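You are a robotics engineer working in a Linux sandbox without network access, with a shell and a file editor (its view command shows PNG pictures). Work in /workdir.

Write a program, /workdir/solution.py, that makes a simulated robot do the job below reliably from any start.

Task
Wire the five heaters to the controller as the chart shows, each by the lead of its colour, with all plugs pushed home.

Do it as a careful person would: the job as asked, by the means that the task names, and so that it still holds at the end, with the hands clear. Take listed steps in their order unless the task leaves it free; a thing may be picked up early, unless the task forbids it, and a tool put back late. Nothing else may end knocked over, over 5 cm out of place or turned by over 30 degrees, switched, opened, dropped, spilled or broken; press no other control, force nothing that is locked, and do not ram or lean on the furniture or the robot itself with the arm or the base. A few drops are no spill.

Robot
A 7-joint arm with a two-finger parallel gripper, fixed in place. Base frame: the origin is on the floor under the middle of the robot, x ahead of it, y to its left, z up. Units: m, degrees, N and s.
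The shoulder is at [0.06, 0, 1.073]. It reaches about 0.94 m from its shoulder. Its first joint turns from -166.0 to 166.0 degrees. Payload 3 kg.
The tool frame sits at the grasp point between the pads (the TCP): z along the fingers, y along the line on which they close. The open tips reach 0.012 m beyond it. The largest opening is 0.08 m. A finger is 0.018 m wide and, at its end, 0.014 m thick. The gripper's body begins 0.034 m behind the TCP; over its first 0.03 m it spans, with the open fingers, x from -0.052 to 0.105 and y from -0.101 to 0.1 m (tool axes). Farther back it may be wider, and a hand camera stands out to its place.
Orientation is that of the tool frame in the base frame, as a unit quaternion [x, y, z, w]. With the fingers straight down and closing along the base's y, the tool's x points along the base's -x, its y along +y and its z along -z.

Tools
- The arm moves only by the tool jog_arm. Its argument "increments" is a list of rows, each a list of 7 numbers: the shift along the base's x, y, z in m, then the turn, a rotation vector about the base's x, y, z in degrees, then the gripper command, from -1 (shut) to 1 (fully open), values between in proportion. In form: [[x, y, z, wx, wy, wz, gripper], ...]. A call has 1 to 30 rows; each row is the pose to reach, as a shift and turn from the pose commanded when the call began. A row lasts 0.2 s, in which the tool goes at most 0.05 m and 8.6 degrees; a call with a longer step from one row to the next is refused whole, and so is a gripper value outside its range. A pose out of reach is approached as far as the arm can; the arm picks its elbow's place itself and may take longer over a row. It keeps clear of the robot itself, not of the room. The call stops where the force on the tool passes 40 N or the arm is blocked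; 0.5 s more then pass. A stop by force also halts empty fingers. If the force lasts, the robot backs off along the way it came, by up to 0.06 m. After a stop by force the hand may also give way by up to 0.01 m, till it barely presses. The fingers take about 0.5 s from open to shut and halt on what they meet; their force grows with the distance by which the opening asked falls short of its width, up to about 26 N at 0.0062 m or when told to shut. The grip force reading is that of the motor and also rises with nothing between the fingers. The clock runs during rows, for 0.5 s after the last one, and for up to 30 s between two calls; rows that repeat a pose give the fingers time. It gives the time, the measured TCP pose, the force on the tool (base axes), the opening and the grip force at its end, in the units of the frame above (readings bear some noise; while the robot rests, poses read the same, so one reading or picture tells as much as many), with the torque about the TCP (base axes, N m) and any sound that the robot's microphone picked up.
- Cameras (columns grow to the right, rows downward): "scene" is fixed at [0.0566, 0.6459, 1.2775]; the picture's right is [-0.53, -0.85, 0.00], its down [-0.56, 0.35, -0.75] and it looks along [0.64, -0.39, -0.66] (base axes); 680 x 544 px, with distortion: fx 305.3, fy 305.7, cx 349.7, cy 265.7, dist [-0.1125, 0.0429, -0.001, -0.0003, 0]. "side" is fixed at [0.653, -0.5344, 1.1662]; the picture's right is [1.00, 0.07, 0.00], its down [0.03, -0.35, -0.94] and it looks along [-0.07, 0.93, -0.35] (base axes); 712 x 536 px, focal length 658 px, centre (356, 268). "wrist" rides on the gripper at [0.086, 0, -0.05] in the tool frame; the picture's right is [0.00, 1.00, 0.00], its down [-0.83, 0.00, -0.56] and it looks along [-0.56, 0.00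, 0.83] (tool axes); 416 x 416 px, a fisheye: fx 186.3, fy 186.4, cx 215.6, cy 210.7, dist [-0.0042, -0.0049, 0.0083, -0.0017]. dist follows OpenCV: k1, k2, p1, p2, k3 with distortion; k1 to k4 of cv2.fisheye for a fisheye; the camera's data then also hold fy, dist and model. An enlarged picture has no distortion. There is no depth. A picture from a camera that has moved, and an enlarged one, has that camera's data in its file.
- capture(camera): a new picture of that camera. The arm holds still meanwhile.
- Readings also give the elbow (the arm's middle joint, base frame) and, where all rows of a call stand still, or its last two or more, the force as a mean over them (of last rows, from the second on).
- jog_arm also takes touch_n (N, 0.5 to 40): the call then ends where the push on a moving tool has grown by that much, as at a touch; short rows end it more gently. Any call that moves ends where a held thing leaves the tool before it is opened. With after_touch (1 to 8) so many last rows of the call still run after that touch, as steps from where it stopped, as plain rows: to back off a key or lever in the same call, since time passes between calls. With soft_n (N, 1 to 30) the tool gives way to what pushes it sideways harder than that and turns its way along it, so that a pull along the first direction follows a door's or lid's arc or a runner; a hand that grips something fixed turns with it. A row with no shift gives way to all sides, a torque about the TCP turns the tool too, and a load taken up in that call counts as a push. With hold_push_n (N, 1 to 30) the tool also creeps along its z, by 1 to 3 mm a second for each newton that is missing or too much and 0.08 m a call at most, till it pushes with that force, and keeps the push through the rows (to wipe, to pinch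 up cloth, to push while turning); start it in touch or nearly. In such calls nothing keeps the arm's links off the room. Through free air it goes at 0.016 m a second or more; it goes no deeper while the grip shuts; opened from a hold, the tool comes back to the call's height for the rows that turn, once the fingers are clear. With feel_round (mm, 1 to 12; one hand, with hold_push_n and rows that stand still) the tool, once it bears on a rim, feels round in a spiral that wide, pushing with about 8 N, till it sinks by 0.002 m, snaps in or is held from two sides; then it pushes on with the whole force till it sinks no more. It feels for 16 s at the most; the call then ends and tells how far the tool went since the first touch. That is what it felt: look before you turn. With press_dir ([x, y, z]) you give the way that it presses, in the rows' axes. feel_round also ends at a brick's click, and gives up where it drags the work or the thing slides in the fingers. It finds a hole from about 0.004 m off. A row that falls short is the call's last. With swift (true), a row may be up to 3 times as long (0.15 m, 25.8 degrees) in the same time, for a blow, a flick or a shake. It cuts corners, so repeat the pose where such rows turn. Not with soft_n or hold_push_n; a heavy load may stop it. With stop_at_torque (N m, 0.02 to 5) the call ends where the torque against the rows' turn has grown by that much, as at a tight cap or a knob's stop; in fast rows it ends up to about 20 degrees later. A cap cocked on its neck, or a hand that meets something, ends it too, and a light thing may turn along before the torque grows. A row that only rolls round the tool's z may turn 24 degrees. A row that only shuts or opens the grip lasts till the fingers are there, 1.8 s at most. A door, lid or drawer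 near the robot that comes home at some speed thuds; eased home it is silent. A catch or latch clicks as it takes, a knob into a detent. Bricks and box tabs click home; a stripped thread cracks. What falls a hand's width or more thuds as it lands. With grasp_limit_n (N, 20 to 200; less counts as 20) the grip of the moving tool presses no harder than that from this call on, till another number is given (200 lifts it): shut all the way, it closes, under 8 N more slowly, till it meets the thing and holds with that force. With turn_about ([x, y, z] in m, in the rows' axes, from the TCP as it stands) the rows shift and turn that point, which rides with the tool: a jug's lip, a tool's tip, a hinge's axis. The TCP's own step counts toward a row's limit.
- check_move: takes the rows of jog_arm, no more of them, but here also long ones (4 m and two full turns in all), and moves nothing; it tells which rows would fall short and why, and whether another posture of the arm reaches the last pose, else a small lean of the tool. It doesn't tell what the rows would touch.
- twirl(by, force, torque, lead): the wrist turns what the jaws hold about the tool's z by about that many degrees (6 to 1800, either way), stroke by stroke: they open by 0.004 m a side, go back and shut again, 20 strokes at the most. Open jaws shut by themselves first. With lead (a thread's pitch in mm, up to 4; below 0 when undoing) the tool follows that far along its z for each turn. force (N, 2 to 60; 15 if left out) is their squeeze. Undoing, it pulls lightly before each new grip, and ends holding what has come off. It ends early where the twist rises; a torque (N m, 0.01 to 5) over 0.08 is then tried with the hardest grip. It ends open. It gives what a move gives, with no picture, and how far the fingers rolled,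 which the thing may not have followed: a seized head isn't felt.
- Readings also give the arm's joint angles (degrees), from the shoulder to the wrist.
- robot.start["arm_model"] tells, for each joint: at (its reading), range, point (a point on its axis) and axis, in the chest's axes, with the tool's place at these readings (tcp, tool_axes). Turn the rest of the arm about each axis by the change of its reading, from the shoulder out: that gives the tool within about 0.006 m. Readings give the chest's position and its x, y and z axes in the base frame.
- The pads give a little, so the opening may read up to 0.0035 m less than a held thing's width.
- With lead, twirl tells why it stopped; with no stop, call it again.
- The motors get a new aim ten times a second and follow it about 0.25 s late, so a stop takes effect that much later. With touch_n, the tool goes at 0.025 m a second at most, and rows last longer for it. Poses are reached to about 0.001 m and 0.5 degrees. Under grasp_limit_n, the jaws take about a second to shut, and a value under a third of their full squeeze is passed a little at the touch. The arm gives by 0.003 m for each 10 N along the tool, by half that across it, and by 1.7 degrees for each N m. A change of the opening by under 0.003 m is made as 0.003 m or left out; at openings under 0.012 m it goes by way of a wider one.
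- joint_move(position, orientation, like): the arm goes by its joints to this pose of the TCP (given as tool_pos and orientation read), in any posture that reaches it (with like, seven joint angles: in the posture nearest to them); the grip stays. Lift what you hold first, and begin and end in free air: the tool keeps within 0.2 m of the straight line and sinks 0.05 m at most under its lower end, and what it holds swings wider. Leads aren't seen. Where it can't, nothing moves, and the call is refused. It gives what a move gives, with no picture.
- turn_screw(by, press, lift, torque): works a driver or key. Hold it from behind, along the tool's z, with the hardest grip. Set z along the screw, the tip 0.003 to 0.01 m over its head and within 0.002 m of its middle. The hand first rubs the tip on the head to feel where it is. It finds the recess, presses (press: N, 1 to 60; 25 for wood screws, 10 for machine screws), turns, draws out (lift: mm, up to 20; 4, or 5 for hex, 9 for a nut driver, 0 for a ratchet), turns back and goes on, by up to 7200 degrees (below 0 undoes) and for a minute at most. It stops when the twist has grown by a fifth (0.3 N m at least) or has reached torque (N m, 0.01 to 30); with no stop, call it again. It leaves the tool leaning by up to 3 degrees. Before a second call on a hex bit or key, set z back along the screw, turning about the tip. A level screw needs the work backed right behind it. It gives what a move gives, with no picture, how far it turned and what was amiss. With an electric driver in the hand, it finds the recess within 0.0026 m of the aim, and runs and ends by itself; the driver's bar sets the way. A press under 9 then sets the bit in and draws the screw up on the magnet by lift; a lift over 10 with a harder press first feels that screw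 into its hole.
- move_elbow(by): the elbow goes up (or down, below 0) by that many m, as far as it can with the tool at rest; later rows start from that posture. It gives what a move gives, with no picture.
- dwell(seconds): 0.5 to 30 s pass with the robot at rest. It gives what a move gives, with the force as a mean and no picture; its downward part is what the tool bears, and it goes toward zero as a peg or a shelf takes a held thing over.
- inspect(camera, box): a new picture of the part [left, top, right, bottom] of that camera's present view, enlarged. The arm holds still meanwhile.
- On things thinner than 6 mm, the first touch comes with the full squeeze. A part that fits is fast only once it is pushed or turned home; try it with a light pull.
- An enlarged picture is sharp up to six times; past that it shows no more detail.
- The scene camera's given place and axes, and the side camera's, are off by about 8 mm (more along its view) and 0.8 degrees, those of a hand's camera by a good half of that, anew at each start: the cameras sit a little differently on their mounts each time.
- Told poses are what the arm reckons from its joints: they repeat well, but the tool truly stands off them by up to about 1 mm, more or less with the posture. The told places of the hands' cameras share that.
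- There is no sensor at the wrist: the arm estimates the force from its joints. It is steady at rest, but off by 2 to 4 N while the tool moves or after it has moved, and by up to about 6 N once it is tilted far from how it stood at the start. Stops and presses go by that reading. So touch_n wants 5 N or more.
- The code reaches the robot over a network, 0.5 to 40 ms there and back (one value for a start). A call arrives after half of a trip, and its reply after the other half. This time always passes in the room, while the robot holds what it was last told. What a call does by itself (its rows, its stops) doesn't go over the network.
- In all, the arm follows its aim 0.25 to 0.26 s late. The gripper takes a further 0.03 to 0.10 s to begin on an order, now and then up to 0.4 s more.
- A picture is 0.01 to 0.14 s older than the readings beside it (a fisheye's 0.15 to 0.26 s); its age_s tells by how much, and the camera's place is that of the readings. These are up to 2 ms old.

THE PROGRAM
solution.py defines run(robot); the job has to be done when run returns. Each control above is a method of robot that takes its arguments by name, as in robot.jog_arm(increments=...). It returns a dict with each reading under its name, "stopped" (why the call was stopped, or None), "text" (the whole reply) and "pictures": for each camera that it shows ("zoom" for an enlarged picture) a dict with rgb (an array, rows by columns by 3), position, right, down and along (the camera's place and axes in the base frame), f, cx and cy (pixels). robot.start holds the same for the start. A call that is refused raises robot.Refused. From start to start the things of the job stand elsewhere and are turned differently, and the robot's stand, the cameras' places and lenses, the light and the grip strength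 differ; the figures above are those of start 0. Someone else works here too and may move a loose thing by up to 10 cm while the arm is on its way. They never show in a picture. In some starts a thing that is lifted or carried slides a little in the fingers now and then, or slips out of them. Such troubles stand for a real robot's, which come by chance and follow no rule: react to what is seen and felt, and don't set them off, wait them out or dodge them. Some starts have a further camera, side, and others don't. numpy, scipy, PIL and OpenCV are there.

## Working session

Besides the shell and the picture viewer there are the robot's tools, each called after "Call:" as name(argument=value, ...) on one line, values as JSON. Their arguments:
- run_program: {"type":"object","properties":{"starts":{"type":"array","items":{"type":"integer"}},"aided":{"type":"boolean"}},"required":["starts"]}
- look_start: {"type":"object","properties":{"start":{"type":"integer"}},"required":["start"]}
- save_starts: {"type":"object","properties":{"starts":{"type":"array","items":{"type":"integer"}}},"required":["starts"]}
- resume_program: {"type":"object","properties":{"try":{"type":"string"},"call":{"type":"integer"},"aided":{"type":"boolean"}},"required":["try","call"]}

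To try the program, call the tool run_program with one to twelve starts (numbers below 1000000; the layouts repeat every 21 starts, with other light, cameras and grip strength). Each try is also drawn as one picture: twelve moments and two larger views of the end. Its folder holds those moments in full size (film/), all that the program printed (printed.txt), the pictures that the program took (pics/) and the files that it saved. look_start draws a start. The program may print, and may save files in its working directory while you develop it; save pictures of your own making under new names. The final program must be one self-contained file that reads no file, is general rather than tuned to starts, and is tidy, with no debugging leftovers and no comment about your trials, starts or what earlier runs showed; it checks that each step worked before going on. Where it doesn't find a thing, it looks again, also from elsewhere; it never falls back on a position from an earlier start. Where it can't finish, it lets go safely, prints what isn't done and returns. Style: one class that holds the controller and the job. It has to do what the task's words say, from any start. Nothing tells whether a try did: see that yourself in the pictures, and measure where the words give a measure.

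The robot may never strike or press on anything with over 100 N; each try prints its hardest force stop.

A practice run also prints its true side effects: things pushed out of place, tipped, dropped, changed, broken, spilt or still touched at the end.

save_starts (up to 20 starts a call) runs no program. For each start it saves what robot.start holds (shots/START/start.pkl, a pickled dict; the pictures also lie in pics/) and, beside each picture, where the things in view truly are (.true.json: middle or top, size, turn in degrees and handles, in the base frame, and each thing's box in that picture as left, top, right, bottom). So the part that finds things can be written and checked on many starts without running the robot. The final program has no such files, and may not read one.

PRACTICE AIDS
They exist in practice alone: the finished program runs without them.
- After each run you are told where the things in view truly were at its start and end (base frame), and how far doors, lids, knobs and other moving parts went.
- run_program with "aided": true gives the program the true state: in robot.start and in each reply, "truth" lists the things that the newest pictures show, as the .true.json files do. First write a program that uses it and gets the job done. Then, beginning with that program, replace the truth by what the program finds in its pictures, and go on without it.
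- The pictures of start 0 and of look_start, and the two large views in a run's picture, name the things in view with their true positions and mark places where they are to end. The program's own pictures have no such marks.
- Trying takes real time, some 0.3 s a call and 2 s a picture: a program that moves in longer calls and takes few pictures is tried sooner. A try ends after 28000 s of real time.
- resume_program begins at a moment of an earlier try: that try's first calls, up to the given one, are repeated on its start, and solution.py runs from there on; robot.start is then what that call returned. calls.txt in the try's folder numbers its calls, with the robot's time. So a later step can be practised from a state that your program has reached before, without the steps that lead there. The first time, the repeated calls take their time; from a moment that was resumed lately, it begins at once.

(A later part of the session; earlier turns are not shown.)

```bash
cd /workdir; sed -n 1,420p dev/p2_arm.py
```

```text
class Wiring:
    """The arm's controller and the wiring job.

    Places on the bench are (right, inward, up) from the foot of the controller's middle socket.
    An end is a lead's colour and a side: 0 for the controller, 1 for the heater.
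    """

    def __init__(self, robot):
        self.robot = robot
        self.reading = robot.start
        self.grip = 1.0
        self.settled = True
        self.snapped = False
        self.fisheye = as_view(robot.start["pictures"]["wrist"])
        self.mount = np.zeros(6)
        self.origin = self.right = self.inward = self.rows = None
        self.ground = self.edges = self.scene = self.reach = None
        self.sockets, self.seated = {}, set()
        self.attempts, self.tried = [], []
        self.setbacks = 0       # failed steps in a row
        self.in_doubt = False   # whether the seated plugs need a look
        self.held = None

    # ------------------------------------------------------------ moving

    @property
    def tcp(self):
        return np.array(self.reading["tool_pos"], float)

    @property
    def axes(self):
        return Rotation.from_quat(self.reading["orientation"]).as_matrix()

    def place(self, right, inward, up=0.0):
        return self.origin + right * self.right + inward * self.inward + up * UP

    def on_bench(self, points):
        return (points - self.origin) @ np.column_stack([self.right, self.inward, UP])

    def turn_to(self, axes):
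        return Rotation.from_matrix(axes @ self.axes.T).as_rotvec(degrees=True)

    def listen(self):
        """A plug snaps as it goes home and pops as it is pulled out."""
        sounds = " ".join(line for line in self.reading["text"].splitlines() if line.startswith("heard"))
        self.snapped |= "snap" in sounds
        self.in_doubt |= "pop" in sounds

    def jog(self, shift=(0, 0, 0), turn=(0, 0, 0), step=0.035, rest=0, **options):
        """Shift and turn the tool in even rows. With options, tells whether they ended the move."""
        change = np.concatenate([shift, turn]).astype(float)
        count = max(1, int(np.ceil(max(np.linalg.norm(shift) / step, np.linalg.norm(turn) / 7.5))))
        calls = -(-count // (30 - rest))
        count = -(-count // calls)
        rows = [[*map(float, change * k / count / calls), self.grip] for k in range(1, count + 1)]
        for _ in range(calls):
            self.reading = self.robot.jog_arm(increments=rows + rows[-1:] * rest, **options)
            self.listen()
            if self.reading["stopped"]:
                self.settled = False
                if not options:
                    raise Trouble("the arm was " + self.reading["stopped"])
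                return True
        self.settled = rest >= 2 and "out of reach" not in self.reading["text"]
        return False

    def move(self, place, axes, within=0.005, **options):
        """Go to a pose. While a lead is held, a pull on it ends the move."""
        guard = {"touch_n": 14} if self.held is not None and "touch_n" not in options else {}
        if self.jog(place - self.tcp, self.turn_to(axes), **options, **guard):
            if guard:
                raise Trouble("the lead was caught or lost on the way")
        elif np.linalg.norm(place - self.tcp) > within:
            raise Trouble("the arm fell short")

    def rise(self):
        missing = CARRY_HEIGHT - self.on_bench(self.tcp)[2]
        if missing > 0.005:
            self.move(self.tcp + missing * UP, self.axes, within=0.02, step=0.02)

    def set_gap(self, gap, now=True):
        self.grip = float(np.clip(gap / 0.04 - 1, -1, 1))
        if now:
            self.jog(rest=2)

    def reaches(self, place, axes, spare):
        """Whether the arm gets to a pose, and that much further from the robot."""
        rows = [[*map(float, place + beyond * level(place) - self.tcp), *map(float, self.turn_to(axes)), self.grip]
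                for beyond in (0, spare)]
        return "would fall short" not in self.robot.check_move(increments=rows)["text"]

    # ------------------------------------------------------------ looking

    def enlarge(self, points):
        """An enlarged picture from the hand camera that takes in these points."""
        if not self.settled:
            self.reading, self.settled = self.robot.dwell(seconds=0.5), True
        lens = remounted(changed(self.fisheye, place=self.tcp + self.axes @ LENS,
                                 axes=LENS_AXES @ self.axes.T), self.mount)
        pixels = project(lens, np.reshape(points, (-1, 3)))
        size = self.fisheye.rgb.shape[0]
        half = np.clip(np.ptp(pixels, axis=0).max() / 2 + 2, 24, size / 3)
        middle = np.clip((pixels.min(0) + pixels.max(0)) / 2, half, size - half)
        box = [int(round(edge)) for edge in (*(middle - half), *(middle + half))]
        reply = self.robot.inspect(camera="wrist", box=box)
        return remounted(as_view(reply["pictures"]["zoom"]), self.mount)

    def close_up(self, centre, size):
        return with_shares(self.enlarge(centre + size * np.concatenate([np.eye(3), -np.eye(3)])), self.ground)

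    def aim(self, target, heading, lean, distance):
        """Put the hand camera at that distance, with the target on its axis."""
        axes = hand_axes(heading, lean)
        self.move(target - axes @ (LENS + distance * LENS_AXES[2]), axes, within=0.15, rest=2)

    def face(self, bearing):
        """Swing the hand round the robot, high over the benches, and look outwards and down."""
        present = angle_between([1, 0, 0], self.tcp)
        for heading in np.linspace(present, bearing, 2 + int(abs(bearing - present) / 30)):
            ahead = turned([1, 0, 0], heading)
            self.move(0.48 * ahead + (USUAL_BENCH_HEIGHT + 0.34) * UP, hand_axes(ahead, 0), within=0.2, rest=2)

    def unwind(self):
        """Where the elbow has swung aside or the wrist has flipped, go to a plain posture high over the bench."""
        joints = self.reading["joint angles"]
        if abs(joints[2]) < 12 and abs(joints[4]) < 45:
            return
        for _ in range(12):     # at a joint's limit each call gains only a little
            if self.on_bench(self.tcp)[2] > 0.14 or self.jog(0.06 * UP, touch_n=9):
                break
        right, inward, up = self.on_bench(self.tcp)
        place, axes = self.place(right, min(inward, -0.12), max(up, 0.22)), hand_axes(self.inward, -8)
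        like = [angle_between([1, 0, 0], place), 20, 0, 110, 0, 55, angle_between(self.inward, place)]
        if up > CARRY_HEIGHT:
            with suppress(self.robot.Refused):
                self.reading = self.robot.joint_move(position=place.tolist(), like=[float(q) for q in like],
                                                     orientation=Rotation.from_matrix(axes).as_quat().tolist())
                self.settled = False
                self.note("unwind", self.reading["joint angles"], self.on_bench(self.tcp), self.reading["clock"])

    def approach(self, place, axes):
        """Cross the bench at the present height, and only then lean the hand and come down to a pose."""
        over = self.place(self.on_bench(place)[0], *self.on_bench(self.tcp)[1:])
        if np.linalg.norm(over - self.tcp) > 0.1:
            self.move(over, self.axes, within=np.inf)
            self.unwind()
        self.move(place, axes, rest=2)

    # ------------------------------------------------------------ surveying

    def find_leads_roughly(self):
        """Yields where the leads seem to lie: by the first pictures, then by a look round with the hand."""
        strands = [s for picture in self.robot.start["pictures"].values() for s in find_strands(as_view(picture))]
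        bearing = angle_between([1, 0, 0], self.tcp)
        looks = list(range(-105, 106, 35))
        while True:
            bundle = find_bundle(strands)
            if bundle is not None:
                yield bundle
                strands = []
            if not looks:
                return
            hint = np.median([angle_between([1, 0, 0], s.middle) for s in strands] or [bearing])
            looks.sort(key=lambda look: abs(look - hint))
            self.face(looks.pop(0))
            strands += find_strands(as_view(self.robot.capture(camera="wrist")["pictures"]["wrist"]))

    def find_rows_roughly(self, middle, inward):
        """The controller's and the heaters' sockets to about 1 cm, by triangulation."""
        right = np.cross(inward, UP)
        faces = [middle + depth * inward + 0.03 * UP for depth in (0.16, 0.08, 0.24)]    # the likeliest first
        seen = ([], [])
        for aside, lean, distance in ((-0.07, 22, 0.35), (0.07, 22, 0.35), (-0.18, 25, 0.33), (0.18, 25, 0.33),
                                      (0.0, 15, 0.42), (0.1, 22, 0.42), (-0.1, 22, 0.42),
                                      (-0.25, 18, 0.3), (0.25, 18, 0.3)):
            self.aim(faces[0] + aside * right, inward, lean, distance)
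            for side in (-1, 1):
                view = self.enlarge(grid(faces[0] + 0.16 * side * right, right, UP, (-0.24, 0.24), (-0.05, 0.05)))
                for ringed, sightings in enumerate(seen):
                    found = (find_socket_row(view, face, inward, ringed) for face in faces)
                    pixels = next((pixels for pixels in found if pixels is not None), None)
                    if pixels is not None:
                        sightings.insert(0, (view, pixels))
                        socket = on_plane(view, pixels[2], faces[0], UP)
                        faces.sort(key=lambda face: abs((face - socket) @ inward))
            rows = [triangulate_row(sightings) for sightings in seen]
            if all(row is not None for row in rows):
                between = rows[1][2] - rows[0][2]
                if abs(between[2]) < 0.025 and np.linalg.norm(between) > 0.25:
                    return rows
        raise Trouble("the sockets were not found")

    def measure_rows(self, rows):
        """Measure the sockets from several sides, which also tells how the camera is mounted."""
        self.mount, sightings = np.zeros(6), []
        for ringed, row in enumerate(rows):
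            right = level(row[4] - row[0])
            inward = np.cross(UP, right)
            for swing, lean, aside in ((0, 25, 0), (-38, 30, 0), (0, 15, -0.075),
                                       (0, -10, 0), (0, 15, 0.075), (38, 5, 0)):
                self.aim(row[2] + aside * right, turned(inward, swing), lean, 0.215)
                view = self.enlarge(grid(row[2], right, UP, (-0.135, 0.135), (-0.02, 0.04)))
                for k, socket in enumerate(row):
                    pixel = find_socket(view, socket, inward, ringed, 0.018)
                    if pixel is not None:
                        sightings.append((view, 5 * ringed + k, pixel))
        if min(sum(s[1] == k for s in sightings) for k in range(10)) < 3:
            raise Trouble("a socket could not be measured")
        mount, sockets, miss = fit_mount(sightings, np.concatenate(rows))
        if miss > 1.0:
            raise Trouble("the views of the sockets do not agree")
        self.mount, self.rows = mount, sockets.reshape(2, 5, 3)
        self.right = level(sum(row[4] - row[0] for row in self.rows))
        self.inward = np.cross(UP, self.right)
        self.origin = np.append(self.rows[0, 2, :2], self.rows[1, :, 2].mean() - HEATER_SOCKET_HEIGHT)

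    def read_chart(self, aside):
        """Which two sockets each lead joins, from the chart and the labels over the sockets."""
        labels = {}
        for side in (1, 0):
            self.aim(self.rows[side, 2] + aside * self.right, self.inward, 27, 0.21)
            view = self.enlarge(grid(self.rows[side, 2], self.right, UP, (-0.14, 0.14), (0, 0.035)))
            labels[side] = [label_above(view, socket, self.right, side == 0) for socket in self.rows[side]]
        behind = self.rows.mean((0, 1)) + 0.19 * self.inward + 0.15 * UP
        self.aim(behind + aside * self.right, self.inward, 42, 0.45)
        colours, *printed = zip(*chart_rows(self.enlarge(grid(behind, self.right, UP, (-0.25, 0.25), (-0.13, 0.13)))))
        self.sockets = {(colour, side): self.rows[side, k] for side in (0, 1)
                        for colour, k in zip(colours, pair_up(printed[side], labels[side]))}

    def survey(self):
        for middle, inward in self.find_leads_roughly():
            with suppress(Trouble):
                self.measure_rows(self.find_rows_roughly(middle, inward))
                break
        else:
            raise Trouble("the sockets were not found")
        for aside in (0.0, 0.025, -0.025, 0.05, -0.05):
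            with suppress(Trouble):
                return self.read_chart(aside)
        raise Trouble("the chart could not be read")

    def look_over_bench(self):
        """Map the leads from above and find the loose plugs. After setbacks the viewpoints vary."""
        swing, lean = ((0, -8), (0, -8), (20, -18), (-20, 0))[self.setbacks % 4]
        if self.setbacks:
            self.unwind()
        self.rise()
        self.set_gap(0.08, now=False)
        ends = self.on_bench(self.rows.reshape(-1, 3))[:, 0]
        stations = np.linspace(ends.min() - 0.04, ends.max() + 0.02, 3)
        views = {}
        for station in stations[::1 if self.on_bench(self.tcp)[0] < stations[1] else -1]:
            middle = self.place(station, -0.125)
            self.aim(middle, turned(self.inward, swing), lean, 0.33)
            views[station] = self.enlarge(grid(middle, self.right, self.inward, (-0.18, 0.18), (-0.18, 0.14)))
        self.unwind()
        along = np.arange(stations[0] - 0.22, stations[-1] + 0.22, 0.001)
        points = grid(self.place(0, 0, BARREL_R), self.right, self.inward, along, np.arange(-0.34, 0.004, 0.001))
        nearest = np.abs(along[:, None] - stations).argmin(1)
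        image = np.concatenate([rectify(views[s], points[:, nearest == k])[0] for k, s in enumerate(stations)], 1)
        right, inward, _ = self.on_bench(points).transpose(2, 0, 1)
        if self.ground is None:
            self.ground = np.median(image[(inward > -0.2) & (inward < -0.03)], axis=0)
            logs = np.log(image / self.ground + 0.04)
            top = (np.ptp(logs, axis=2) < 0.15) & (logs.mean(2) > -0.5)
            gaps = np.array([along[0], *along[top.mean(0) < 0.25], along[-1]])
            self.edges = Record(front=inward[top.mean(1) > 0.4].min(), left=gaps[gaps < ends.min()].max(),
                                right=gaps[gaps > ends.max()].min())
        shares = colour_shares(image / self.ground)
        outside = np.max([self.edges.left - right, right - self.edges.right, self.edges.front - inward], 0)
        shares[outside > 0.04] = 0
        shares[(outside > -0.003) | (inward > -0.008), -1] = 0
        maps = by_colour(shares)
        plugs = [plug for colour in COLOURS for plug in self.name_ends(colour, find_plugs(points, maps, colour))]
        cables = cable_maps(points, image / self.ground, plugs)
        cables[(outside > -0.01) | (inward > -0.02)] = 0
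        self.scene = Record(points=points, maps=maps, cables=by_colour(cables), views=views, plugs=plugs)

    def name_ends(self, colour, plugs):
        """The loose ones among a colour's plugs, each with the end that it is to be."""
        open_ends = [(colour, side) for side in (0, 1) if (colour, side) not in self.seated]
        taken = [self.sockets[colour, side] for side in (0, 1) if (colour, side) in self.seated]
        plugs = [p for p in plugs if all(np.linalg.norm((p.centre - s)[:2]) > 0.03 for s in taken)][:len(open_ends)]
        cost = np.array([[np.sum((p.centre - self.sockets[end]) ** 2) for end in open_ends] for p in plugs])
        if not plugs:
            return []
        return [changed(plugs[i], end=open_ends[k], measured=False) for i, k in zip(*linear_sum_assignment(cost))]

    def feel_bench(self):
        """Touch a bare spot of the bench: how far the finger tips reach, by the camera's heights."""
        patch = combinations(span(0.021, 0.003), span(0.021, 0.003), [0])
        spots = [self.place(right, inward) for right, inward in combinations(np.arange(0.1, 0.4, 0.02), np.arange(-0.2, -0.1, 0.01))]
        spot = min(spots, key=lambda spot: self.clutter(spot + patch) + (self.plug_overlap(spot + patch) > 0))
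        self.reach = FINGER_REACH
        self.set_gap(0, now=False)
        self.move(spot + 0.04 * UP, hand_axes(self.inward, 0))
        self.move(spot + 0.02 * UP, self.axes, step=0.01)
        if self.jog(-0.014 * UP, step=0.001, touch_n=5) and abs(self.on_bench(self.tcp)[2] - FINGER_REACH) < 0.004:
            self.reach = self.on_bench(self.tcp)[2]
        self.note("reach", round(self.reach, 4), self.clutter(spot + patch))
        self.rise()

    def look_closely(self, plug, grip):
        """Measure a plug from just above a grip on it, together with the picture from above."""
        self.set_gap(grip.gap, now=False)
        self.approach(grip.tcp + 0.065 * UP, grip.axes)
        above = min(self.scene.views.items(), key=lambda v: abs(v[0] - self.on_bench(plug.centre)[0]))[1]
        views = [self.close_up(plug.centre, 0.035), with_shares(above, self.ground)]
        sight = (above.place - plug.centre) / (above.place - plug.centre)[2]
        start = plug.centre + (BARREL_R - self.on_bench(plug.centre)[2]) * sight
        fits = [fit_barrel(views, plug.colour, start + up * sight, level(plug.axis), (0.004, 0.004, 1e-6, 0.15, 1e-5 + 10 * up))
                for up in (0, 0.002, 0.004, 0.007, 0.012)]
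        centre, axis, support = max(fits, key=lambda fit: fit[2][0] + 0.5 * fit[2][1] - 40 * fit[0][2])
        self.note("close", plug.colour, views, centre, axis, support)
        if support[0] < max(0.25, 0.5 - 0.5 * support[1]) or not sleeve_shows(views[0], centre, axis):
            raise Trouble(f"the {plug.colour} plug is not where it was seen")
        plug.centre, plug.axis, plug.measured = centre, axis, True

    def note(self, *what):
        pass

    # ------------------------------------------------------------ planning grips

    def home_of(self, end):
        return Record(colour=end[0], end=end, centre=self.sockets[end] - BARREL_L / 2 * self.inward, axis=self.inward)

    def plug_of(self, end):
        """That end's plug, or None if it is loose and was not seen."""
        if end in self.seated:
            return self.home_of(end)
        return next((plug for plug in self.scene.plugs if plug.end == end), None)

    def fixed_overlap(self, points):
        """How deep the points dip into the controller, the heaters or what stands beside the bench."""
        right, inward, up = self.on_bench(points).T
        first, last = np.sort(self.on_bench(self.rows.reshape(-1, 3))[:, 0])[[0, -1]]
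        row = (right > first - 0.04) & (right < last + 0.03)
        beside = (right < self.edges.left - 0.03) | (right > self.edges.right + 0.03) | (inward > 0.11)
        tops = np.select([beside, row & (inward > 0.008), row & (inward > -0.002)],
                         [0.2, HEATER_HEIGHT, CASE_HEIGHT], -1)
        return (tops - up).max()

    def plug_overlap(self, points, spared=None):
        others = [p for p in self.scene.plugs if p.end != spared] + [self.home_of(end) for end in self.seated]
        return max([(top_of(p, points) - points[:, 2]).max() for p in others], default=-1)

    def cover(self, points, share):
        """How much of the points a colour map covers."""
        pixels = (self.on_bench(points) - self.on_bench(self.scene.points[0, 0]))[None, :, :2] / 0.001
        return lookup(share, pixels).mean()

    def clutter(self, points, spared=None):
        return sum(self.cover(points, self.scene.maps[colour]) for colour in COLOURS if colour != spared)

    def rated(self, grip, plug):
        """The grip with what obstacles add to its cost."""
        points = grip.tcp + hand_points(grip.width, grip.gap) @ grip.axes.T
        overlap = self.plug_overlap(points, None if grip.kind == "cable" else plug.end)
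        margin = 0.003 * (grip.kind == "barrel" and not plug.measured) * self.inward
        blocked = (overlap > 0.003 or self.fixed_overlap(points + margin) > 0
                   or abs(angle_between(self.inward, -grip.axes[:, 0])) > 140)
        return changed(grip, cost=np.inf if blocked else grip.cost + 700 * max(overlap, 0))

    def barrel_grips(self, plug):
        """Grips across the barrel with the pin ahead, fit for plugging it in."""
        frame, grips = frame_about(plug.axis), []
        axes = hand_axes(plug.axis, LEAN + np.clip(np.degrees(plug.axis[2]), -8, 5))
        for back, gap, high in itertools.product((0.003, 0.007), (0.028, 0.022), (False, True)):
            spot = plug.centre - back * plug.axis
            sides = np.arange(0.011, gap / 2 + 0.015, 0.002)
            if high or self.clutter(spot + combinations(span(0.006, 0.003), [*sides, *-sides], [0]) @ frame) < 0.04:
                over = spot + combinations(span(0.012, 0.002), (-0.003, 0, 0.003), [0]) @ frame
                cost = 1.0 * high + 20 * max(self.clutter(over, plug.colour) - 0.03, 0) + 40 * (back + 0.028 - gap)
                grips.append(self.rated(Record(kind="barrel", tcp=spot + (self.reach - (0.001 if high else 0.004)) * UP,
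                                               axes=axes, gap=gap, width=2 * BARREL_R, depths=[0],
                                               early=0.002 if high else 0.004, cost=cost), plug))
        return grips

    def lengthwise_grips(self, plug):
        """Grips on the barrel's two faces, which need no room beside the plug."""
        frame, grips = frame_about(plug.axis), []
        over = self.clutter(plug.centre + combinations(span(0.034, 0.002), (-0.003, 0.003), [0]) @ frame, plug.colour)
        slope = Rotation.align_vectors(plug.axis, level(plug.axis))[0].as_matrix()
        doubt = min(self.on_bench(plug.centre)[2] - BARREL_R, 0.004)    # a plug that seems raised may lie flat
        for way, lean, aside, skew in itertools.product((1, -1), (5, 18, 22, 27, 31), (-0.003, 0, 0.004, 0.007), (0, -8, 8)):
            heading = turned(way * frame[1], skew)
            axes = slope @ hand_axes(heading, lean)
            # A leaning finger that touches the pin rolls the plug away, so it stays a little higher.
            tip, best_aside = (SLEEVE_R + 0.0002, -0.002) if lean > 10 else (PIN_R + 0.0005, 0)
            cost = (0.5 + 0.02 * lean + 100 * abs(aside - best_aside) + 0.08 * abs(skew) + 4 * over
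                    + abs(angle_between(self.inward, heading)) / 90)
            grips.append(self.rated(Record(kind="lengthwise", axes=axes, gap=BARREL_L + 0.01, width=BARREL_L,
                                           tcp=plug.centre + axes @ [aside, 0, -self.reach - tip],
                                           depths=[doubt, doubt + 0.002], early=0.004, cost=cost), plug))
        return grips

    def cable_grips(self, plug):
        """Grips on the cable where it lies flat, the nearer to the plug the better."""
        grips = []
        for spot, way in self.cable_of(plug.colour):
            near = spot + combinations(span(0.009, 0.003), span(0.021, 0.003), [0]) @ frame_about(way)
            cost = 2.5 + 15 * np.linalg.norm(spot - plug.centre) + 30 * self.clutter(near, plug.colour)
            cost += sum(2 for earlier in self.tried if np.linalg.norm(earlier - spot) < 0.02)
            for heading, lean in itertools.product((way, -way), (0, 15)):
                low = self.reach * np.cos(np.radians(lean)) + 0.009 * np.sin(np.radians(lean))
                turn = abs(angle_between(self.inward, heading))
                grips.append(self.rated(Record(kind="cable", tcp=spot + (low - BARREL_R + 0.001) * UP, gap=0.02,
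                                               axes=hand_axes(heading, lean), width=2 * CABLE_R, depths=[0.002],
                                               early=0.006, cost=cost + 0.02 * lean + turn / 180), plug))
        return grips

    def cable_of(self, colour):
        raised = [self.sockets[end] for end in self.seated if end[0] == colour]
        return [(spot, way) for spot, way in find_cable(self.scene.points, self.scene.cables[colour])
                if all(np.linalg.norm(spot - socket) > 0.13 for socket in raised)]

    def best_of(self, grips, spare=0.0):
        """The cheapest grip that the arm can reach, or None."""
```

```bash
cd /workdir; sed -n 420,810p dev/p2_arm.py
```

```text
        """The cheapest grip that the arm can reach, or None."""
        usable = sorted((grip for grip in grips if np.isfinite(grip.cost)), key=lambda grip: grip.cost)
        return next((grip for grip in usable[:30] if self.reaches(grip.tcp, grip.axes, spare)), None)

    def outwards(self, end, point):
        """How far a point lies beyond that end's socket, counted away from the other row."""
        return (point - self.sockets[end]) @ self.right * np.sign((self.rows[end[1], 2] - self.rows.mean((0, 1))) @ self.right)

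    def nuisance(self, plug, mate):
        """What a loose plug in that place, and its cable, would cost the other loose plugs."""
        cost = 0
        for other in self.scene.plugs:
            if other.colour != plug.colour:
                along, aside, _ = np.abs(frame_about(other.axis) @ (plug.centre - other.centre))
                cost += 1.5 * (along < 0.055 and aside < 0.04)
                if mate is not None:
                    cable = root_of(plug) + np.arange(0, 0.2, 0.01)[:, None] * unit(mate.centre - plug.centre)
                    cost += 1.5 * (np.linalg.norm(cable - other.centre, axis=1).min() < 0.025)
        return cost

    def has_room(self, point):
        """Whether the hand may set something down there."""
        right, inward, _ = self.on_bench(point)
        return (self.edges.left + 0.06 < right < self.edges.right - 0.06 and self.edges.front + 0.05 < inward < -0.06
                and np.linalg.norm(point[:2]) < np.linalg.norm(self.rows[..., :2], axis=-1).max() - 0.04)

    def resting_place(self, plug, trail):
        """A clear place near a plug from which it can be taken by its barrel. A plug that trails
        that far behind the hand comes to point back the way that it came."""
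        mate, towards = self.plug_of(other_end(plug.end)), angle_between(plug.axis, self.inward)
        body = combinations(np.arange(-0.04, 0.05, 0.005), span(0.01, 0.005), [-BARREL_R])
        places = []
        for right, inward, turn in combinations(self.on_bench(plug.centre)[0] + span(0.24, 0.02),
                                                np.arange(-0.065, self.edges.front, -0.01), (0,) if trail else (0, 20, 60)):
            centre = self.place(right, inward, BARREL_R)
            distance = np.linalg.norm(centre - plug.centre)
            if distance < 0.03 or turn > abs(towards) or not self.has_room(centre):
                continue
            axis = level(plug.centre - centre) if trail else turned(level(plug.axis), turn * np.sign(towards))
            there, hand = changed(plug, centre=centre, axis=axis), centre - trail * axis
            if not self.has_room(hand):
                continue
            under = centre + body @ frame_about(axis)
            cost = (6 * distance + 0.01 * turn + 0.03 * max(abs(angle_between(axis, self.inward)) - 100, 0)
                    + 6 * self.clutter(under, plug.colour) + 5 * (self.plug_overlap(under, plug.end) > 0)
                    + (20 if trail else 200) * max(inward + 0.135, 0) + self.nuisance(there, mate))
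            if plug.end not in self.next_ends():
                cost += 100 * max(0.01 - self.outwards(plug.end, centre), 0)
            if mate is not None and mate.end in self.seated:
                cost += 300 * max(np.linalg.norm(hand - root_of(mate)) + trail - CABLE_L, 0)
            elif mate is not None:
                cost += 10 * abs(np.linalg.norm(centre - mate.centre) - np.linalg.norm(plug.centre - mate.centre))
            places.append((cost, there))
        best, best_cost = None, np.inf
        for cost, there in sorted(places, key=lambda place: place[0]):
            if cost < best_cost:
                cost += min(5, *(grip.cost for grip in self.barrel_grips(there)))
                if cost < best_cost:
                    best, best_cost = there, cost
        if best is None:
            raise Trouble("there is no clear place on the bench")
        return best

    # ------------------------------------------------------------ handling plugs

    def holds(self, width):
        return width - 0.0035 < self.reading["finger_gap"] < width + 0.001

    def sink_to(self, place, axes):
        """Come down on a pose, the last of the way slowly; tells whether a touch ended it sooner."""
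        return any(self.jog(place + above * UP - self.tcp, self.turn_to(axes), step=step, touch_n=6)
                   for above, step in ((0.004, 0.004), (0, 0.001)) if self.tcp[2] > place[2] + above)

    def take(self, grip):
        """Come down on a grip and shut the fingers; where they pass over the thing, once more a little lower."""
        self.set_gap(grip.gap, now=False)
        self.move(grip.tcp + 0.024 * UP, grip.axes, step=0.015, rest=1)
        for depth in grip.depths:
            touched = self.sink_to(grip.tcp - depth * UP, grip.axes)
            if self.tcp[2] > grip.tcp[2] + grip.early:
                raise Trouble("something is under the fingers")
            if touched:
                self.jog(0.0007 * UP)
            self.held = changed(grip, tcp=self.tcp, axes=self.axes)
            self.set_gap(0)
            if self.holds(grip.width):
                return
            self.let_go()
            if touched:
                break
        raise Trouble("the fingers did not take hold")

    def check_hold(self):
        if not self.holds(self.held.width):
            raise Trouble("the lead slipped in the fingers")

    def let_go(self):
        gap, self.held = self.held.gap, None
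        self.set_gap(gap)

    def carry(self, place, axes):
        """Lift what is held and bring it over that pose of the TCP."""
        self.rise()
        self.move(np.append(place[:2], self.tcp[2]), axes, within=0.02, step=0.02)

    def lay_down(self, height):
        """Sink to that height, or until something is touched, and let go."""
        self.jog(min(height - self.tcp[2], 0) * UP, step=0.004, touch_n=6)
        self.let_go()

    def refined(self, plug, grip):
        """The best grip of the same kind after a close look at the plug."""
        self.look_closely(plug, grip)
        grip = self.best_of(self.barrel_grips(plug) if grip.kind == "barrel" else self.lengthwise_grips(plug))
        if grip is None:
            raise Trouble(f"there is no grip on the {plug.colour} plug")
        return grip

    def shift_plug(self, plug, grip):
        """Move a plug to a clear place."""
        trail = 0
        if grip.kind == "cable":
            self.tried.append(np.append(grip.tcp[:2], self.origin[2] + BARREL_R))
            trail = np.linalg.norm(grip.tcp - plug.centre)
            trail *= trail > 0.08
            self.approach(grip.tcp + 0.075 * UP, grip.axes)
        else:
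            grip = self.refined(plug, grip)
        there = self.resting_place(plug, trail)
        self.note("shift", plug, grip, there)
        self.take(grip)
        if trail:
            turn, place = np.eye(3), np.append((there.centre - trail * there.axis)[:2], self.held.tcp[2])
        else:
            turn = Rotation.from_rotvec(angle_between(plug.axis, there.axis) * UP, degrees=True).as_matrix()
            place = there.centre + turn @ (self.held.tcp - plug.centre)
        self.carry(place, turn @ self.held.axes)
        self.lay_down(place[2])
        self.get_clear(CARRY_HEIGHT)

    def measure_held(self, plug, socket):
        """The held plug's middle and axis in the tool frame, seen against the bench top."""
        self.rise()
        above = self.place(self.on_bench(0.9 * socket + 0.1 * self.rows.mean((0, 1)))[0], -0.145, CARRY_HEIGHT)
        self.move(above, hand_axes(self.inward, -5), within=0.06, step=0.02)
        self.check_hold()
        carried = self.axes @ self.held.axes.T
        centre, axis = self.tcp + carried @ (plug.centre - self.held.tcp), carried @ plug.axis
        view = with_sheen(self.close_up(centre, 0.02), plug.colour)
        fits = [fit_barrel([view], plug.colour, centre + along * axis, turned(axis, tilt, self.axes[:, 1]),
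                           (0.004, 0.001, 0.003, 0.03, 0.15)) for along, tilt in combinations((0, -0.006, 0.006), (0, -12, 12))]
        centre, axis, (support,) = max(fits, key=lambda fit: fit[2][0])
        self.note("held", plug.colour, [view], centre, axis, [support])
        if support < 0.3 or not sleeve_shows(view, centre, axis):
            raise Trouble(f"the {plug.colour} plug does not sit right in the fingers")
        return (centre - self.tcp) @ self.axes, axis @ self.axes

    def enter(self, plug):
        """Bring the pin into its socket as far as it goes lightly; gives its depth."""
        socket = self.sockets[plug.end]
        centre, axis = self.measure_held(plug, socket)
        tip = centre + (BARREL_L / 2 + PIN_L) * axis
        axes = hand_axes(self.inward, LEAN)
        axes = Rotation.align_vectors(self.inward, axes @ axis)[0].as_matrix() @ axes
        lean = np.degrees(np.arcsin(axes[:, 2] @ self.inward))
        if not LEAN - 6 < lean < LEAN + 12 or centre @ axis < -0.006:
            raise Trouble(f"the {plug.colour} plug sits askew in the fingers")
        self.move(socket - 0.035 * self.inward - 0.007 * UP - axes @ tip, axes, step=0.02, rest=2)
        view = self.close_up(socket, 0.02)
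        pixel = find_socket(view, socket, self.inward, False, 0.004)
        self.note("socket", view, socket, pixel, lean)
        if pixel is not None:
            socket = on_plane(view, pixel, socket, self.inward)
        self.move(socket - 0.012 * self.inward - axes @ tip, axes, step=0.01)
        self.check_hold()
        self.move(socket - 0.006 * self.inward - axes @ tip, axes, step=0.004)
        self.move(socket + 0.01 * self.inward - axes @ tip, axes, step=0.002, touch_n=6)
        self.note("touch", self.on_bench(self.tcp + self.axes @ tip)[1])
        self.jog(rest=2, hold_push_n=8, feel_round=4, press_dir=[float(x) for x in self.inward])
        self.note("felt", self.on_bench(self.tcp + self.axes @ tip)[1])
        return self.on_bench(self.tcp + self.axes @ tip)[1]

    def push_home(self):
        """Push a started plug in, with a fresh grip further back where it stalls; tells whether it snapped home."""
        for force in (26, 30, 34):
            if force > 26:
                self.set_gap(0.022)
                self.jog(min(-0.03 - self.on_bench(self.tcp)[1], 0) * self.inward, step=0.004, touch_n=8)
                self.set_gap(0)
            if not self.holds(2 * BARREL_R):
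                return False
            self.jog((-0.005 - self.on_bench(self.tcp)[1]) * self.inward, step=0.0015, touch_n=force, soft_n=3)
            self.note("push", self.on_bench(self.tcp)[1], self.snapped)
            if self.snapped:
                return True
        return False

    def leave_socket(self):
        self.let_go()
        self.jog(0.045 * UP - 0.03 * self.inward, step=0.015)
        self.get_clear(0.15)

    def back_out(self):
        """Draw a held plug clear of the sockets."""
        _, inward, up = self.on_bench(self.tcp)
        if self.held.kind == "barrel" and inward > -0.08 and 0.025 < up < CARRY_HEIGHT - 0.02:
            self.jog(-(inward + 0.085) * self.inward, step=0.006, touch_n=38)

    def plug_in(self, plug, grip):
        grip = self.refined(plug, grip)
        self.note("grip", plug, grip)
        self.take(grip)
        for _ in range(3):
            self.snapped = False
            home = self.enter(plug) > 0.015 and (self.snapped or self.push_home())
            if home or not self.holds(2 * BARREL_R):    # a plug that is lost here may have stayed in the socket
                self.seated.add(plug.end)
                self.in_doubt |= not home
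                return self.leave_socket()
            self.back_out()
        raise Trouble(f"the {plug.colour} plug did not go home")

    def press_again(self, plug):
        """Take a plug that has backed out of its socket a little, and push it home."""
        axes = hand_axes(self.inward, LEAN)
        grip = Record(kind="barrel", tcp=plug.centre - 0.003 * self.inward + 0.0085 * UP, axes=axes, gap=0.028,
                      width=2 * BARREL_R, depths=[0], early=0.004)
        self.set_gap(grip.gap, now=False)
        self.move(grip.tcp + 0.05 * UP - 0.02 * self.inward, axes)
        self.take(grip)
        self.snapped = False
        self.push_home()
        self.leave_socket()

    def get_clear(self, height):
        """Lift the empty hand. Where a lead hangs on it, sink again and step aside."""
        for aside in (0.02, -0.04, 0.05, -0.06, 0):
            start = self.tcp
            if not self.jog(max(height - self.on_bench(start)[2], 0.001) * UP, step=0.01, touch_n=9):
                return
            self.jog(start - self.tcp, step=0.01, touch_n=6)
            self.jog(0.008 * UP + aside * self.axes[:, 1] * [1, 1, 0], step=0.01, touch_n=6)

    def free_hand(self, height=0.16):
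        """Put what is held back where it was taken, as far as it goes there, and lift the hand."""
        failures = (Trouble, self.robot.Refused)
        if self.held is not None:
            with suppress(*failures):
                self.back_out()
                if self.reading["finger_gap"] > 0.001:
                    self.carry(self.held.tcp, self.held.axes)
            with suppress(*failures):
                self.lay_down(self.held.tcp[2] if self.reading["finger_gap"] > 0.001 else self.tcp[2])
        with suppress(*failures):
            self.get_clear(height)

    # ------------------------------------------------------------ the job

    def next_ends(self):
        """Each row is filled from the other row outwards, so that no plug has to pass over a plugged lead."""
        waiting = sorted(self.sockets.keys() - self.seated,
                         key=lambda end: abs((self.sockets[end] - self.rows.mean((0, 1))) @ self.right))
        return [end for k, end in enumerate(waiting) if all(earlier[1] != end[1] for earlier in waiting[:k])]

    def stand_in(self, end):
        """For a plug that is out of sight: the far end of what shows of its cable, or None."""
        cable = self.cable_of(end[0])
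        if not cable:
            return None
        mate = self.plug_of(other_end(end)) or self.home_of(other_end(end))
        spot, way = max(cable, key=lambda c: np.linalg.norm(c[0] - mate.centre))
        way = way * np.sign(way @ (spot - mate.centre))
        return Record(colour=end[0], end=end, centre=spot + 0.06 * way, axis=way, measured=False)

    def lies_on(self, other, plug):
        """Whether another loose plug, or the cable near it, is in the way of a plug."""
        around = plug.centre + combinations(0.009 + span(0.021, 0.003), span(0.015, 0.003), [0]) @ frame_about(plug.axis)
        distance = np.linalg.norm(other.centre - plug.centre)
        return distance < 0.075 or (distance < 0.3 and self.cover(around, self.scene.cables[other.colour]) > 0.02)

    def would_be_buried(self, plug, end):
        """Whether plugging that end in would lay its cable over a loose plug, or sweep that against the sockets."""
        return self.outwards(end, plug.centre) < (0.1 if self.on_bench(plug.centre)[1] > -0.075 else 0.04)

    def options(self, end):
        """What would bring that end on: (cost, action, plug, kinds of grip)."""
        every = (self.barrel_grips, self.lengthwise_grips, self.cable_grips)
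        plug = self.plug_of(end)
        if plug is None:
            plug = self.stand_in(end)
            return [] if plug is None else [(3, self.shift_plug, plug, [self.cable_grips])]
        others = [other for other in self.scene.plugs if other.colour != plug.colour]
        in_front = [other for other in others if other.end[1] == end[1] and self.would_be_buried(other, end)]
        return [(7 * bool(in_front), self.plug_in, plug, [self.barrel_grips]),
                (1.5 + 7 * bool(in_front), self.shift_plug, plug, every),
                *((0.5, self.shift_plug, other, every) for other in in_front),
                *((4, self.shift_plug, other, every) for other in others if self.lies_on(other, plug))]

    def weariness(self, attempt):
        """What the same attempt in the same place, and earlier shifts of that plug, add to its cost."""
        alike = [a for a in self.attempts if (a.action, a.end) == (attempt.action, attempt.end)]
        same = sum(a.kind == attempt.kind and np.linalg.norm(a.centre - attempt.centre) < 0.02 for a in alike)
        return 1.5 * same ** 2 + 0.5 * (len(alike) - same) ** 1.5

    def choose(self):
        """The cheapest thing to do next, as (attempt, plug, grip)."""
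        choices = []
        for rank, end in enumerate(self.next_ends()):
            for cost, action, plug, kinds in self.options(end):
                for grips in filter(None, (kind(plug) for kind in kinds)):
                    attempt = Record(action=action.__name__, end=plug.end, centre=plug.centre, kind=grips[0].kind)
                    choices.append((cost + 2 * rank + self.weariness(attempt), attempt, action, plug, grips))
        best = None
        for cost, attempt, action, plug, grips in sorted(choices, key=lambda c: c[0] + min(g.cost for g in c[4])):
            limit = np.inf if best is None else best[0] - cost
            grip = self.best_of([grip for grip in grips if grip.cost < limit], spare=0.015)
            if grip is not None:
                best = (cost + grip.cost, attempt, partial(action, plug, grip))
        if best is None:
            raise Trouble("no lead can be taken")
        return best[1:]

    def inspect_home(self, end):
        """The plug in that socket as the hand camera shows it, or None."""
        home = self.home_of(end)
        view = self.close_up(home.centre - 0.008 * self.inward, 0.035)
        centre, axis, (support,) = max((fit_barrel([view], end[0], home.centre - out * self.inward, home.axis,
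                                                   (0.004, 0.0002, 1e-5, 0.002, 1e-4))
                                        for out in (0, 0.007, 0.014, 0.021)), key=lambda fit: fit[2][0])
        self.note("home", end[0], [view], centre, axis, [support], (centre - home.centre) @ self.inward)
        return changed(home, centre=centre) if support > 0.35 else None

    def check_row(self, side):
        """Look at a row's plugs: push home what has backed out, and count what is gone as loose."""
        missing, backed_out = {end for end in self.seated if end[1] == side}, []
        for lean, aside in ((-5, 0), (-15, 0.06), (-15, -0.06)):
            if missing:
                self.rise()
                self.set_gap(0.08, now=False)
                self.aim(self.rows[side, 2] - 0.02 * self.inward + aside * self.right, self.inward, lean, 0.23)
                found = [plug for plug in map(self.inspect_home, missing) if plug is not None]
                missing -= {plug.end for plug in found}
                backed_out += [p for p in found if (self.home_of(p.end).centre - p.centre) @ self.inward > 0.002]
        self.seated -= missing
        for plug in backed_out:
            self.press_again(plug)
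        return not missing and not backed_out

    def step(self):
        """Do one piece of the job; tells whether all of it is done."""
        if self.in_doubt or len(self.seated) == len(self.sockets):
            in_order = all([self.check_row(1), self.check_row(0)])
            self.in_doubt = False
            return in_order and len(self.seated) == len(self.sockets)
        self.look_over_bench()
        if self.reach is None:
            self.feel_bench()
        attempt, action = self.choose()
        self.attempts.append(attempt)
        action()
        return False

    def wire(self):
        for _ in range(MOST_STEPS):
            try:
                if self.step():
                    return
                self.setbacks = 0
            except (Trouble, self.robot.Refused) as trouble:
                print(f"Trying again: {trouble}.")
                self.setbacks += 1
                self.free_hand()
        raise Trouble("too many attempts failed")

    def run(self):
        try:
            self.survey()
            self.wire()
            print("All five heaters are wired as the chart shows, with every plug home.")
        except Exception as error:
            loose = [f"{colour} at the {SIDES[side]}" for colour in COLOURS for side in (0, 1)
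                     if (colour, side) not in self.seated]
            print(f"Stopped: {error}. Not plugged in: {', '.join(loose) or 'none, but not all are seen to be home'}.")
        if self.origin is not None:
            self.free_hand(0.22)


def run(robot):
    Wiring(robot).run()
```

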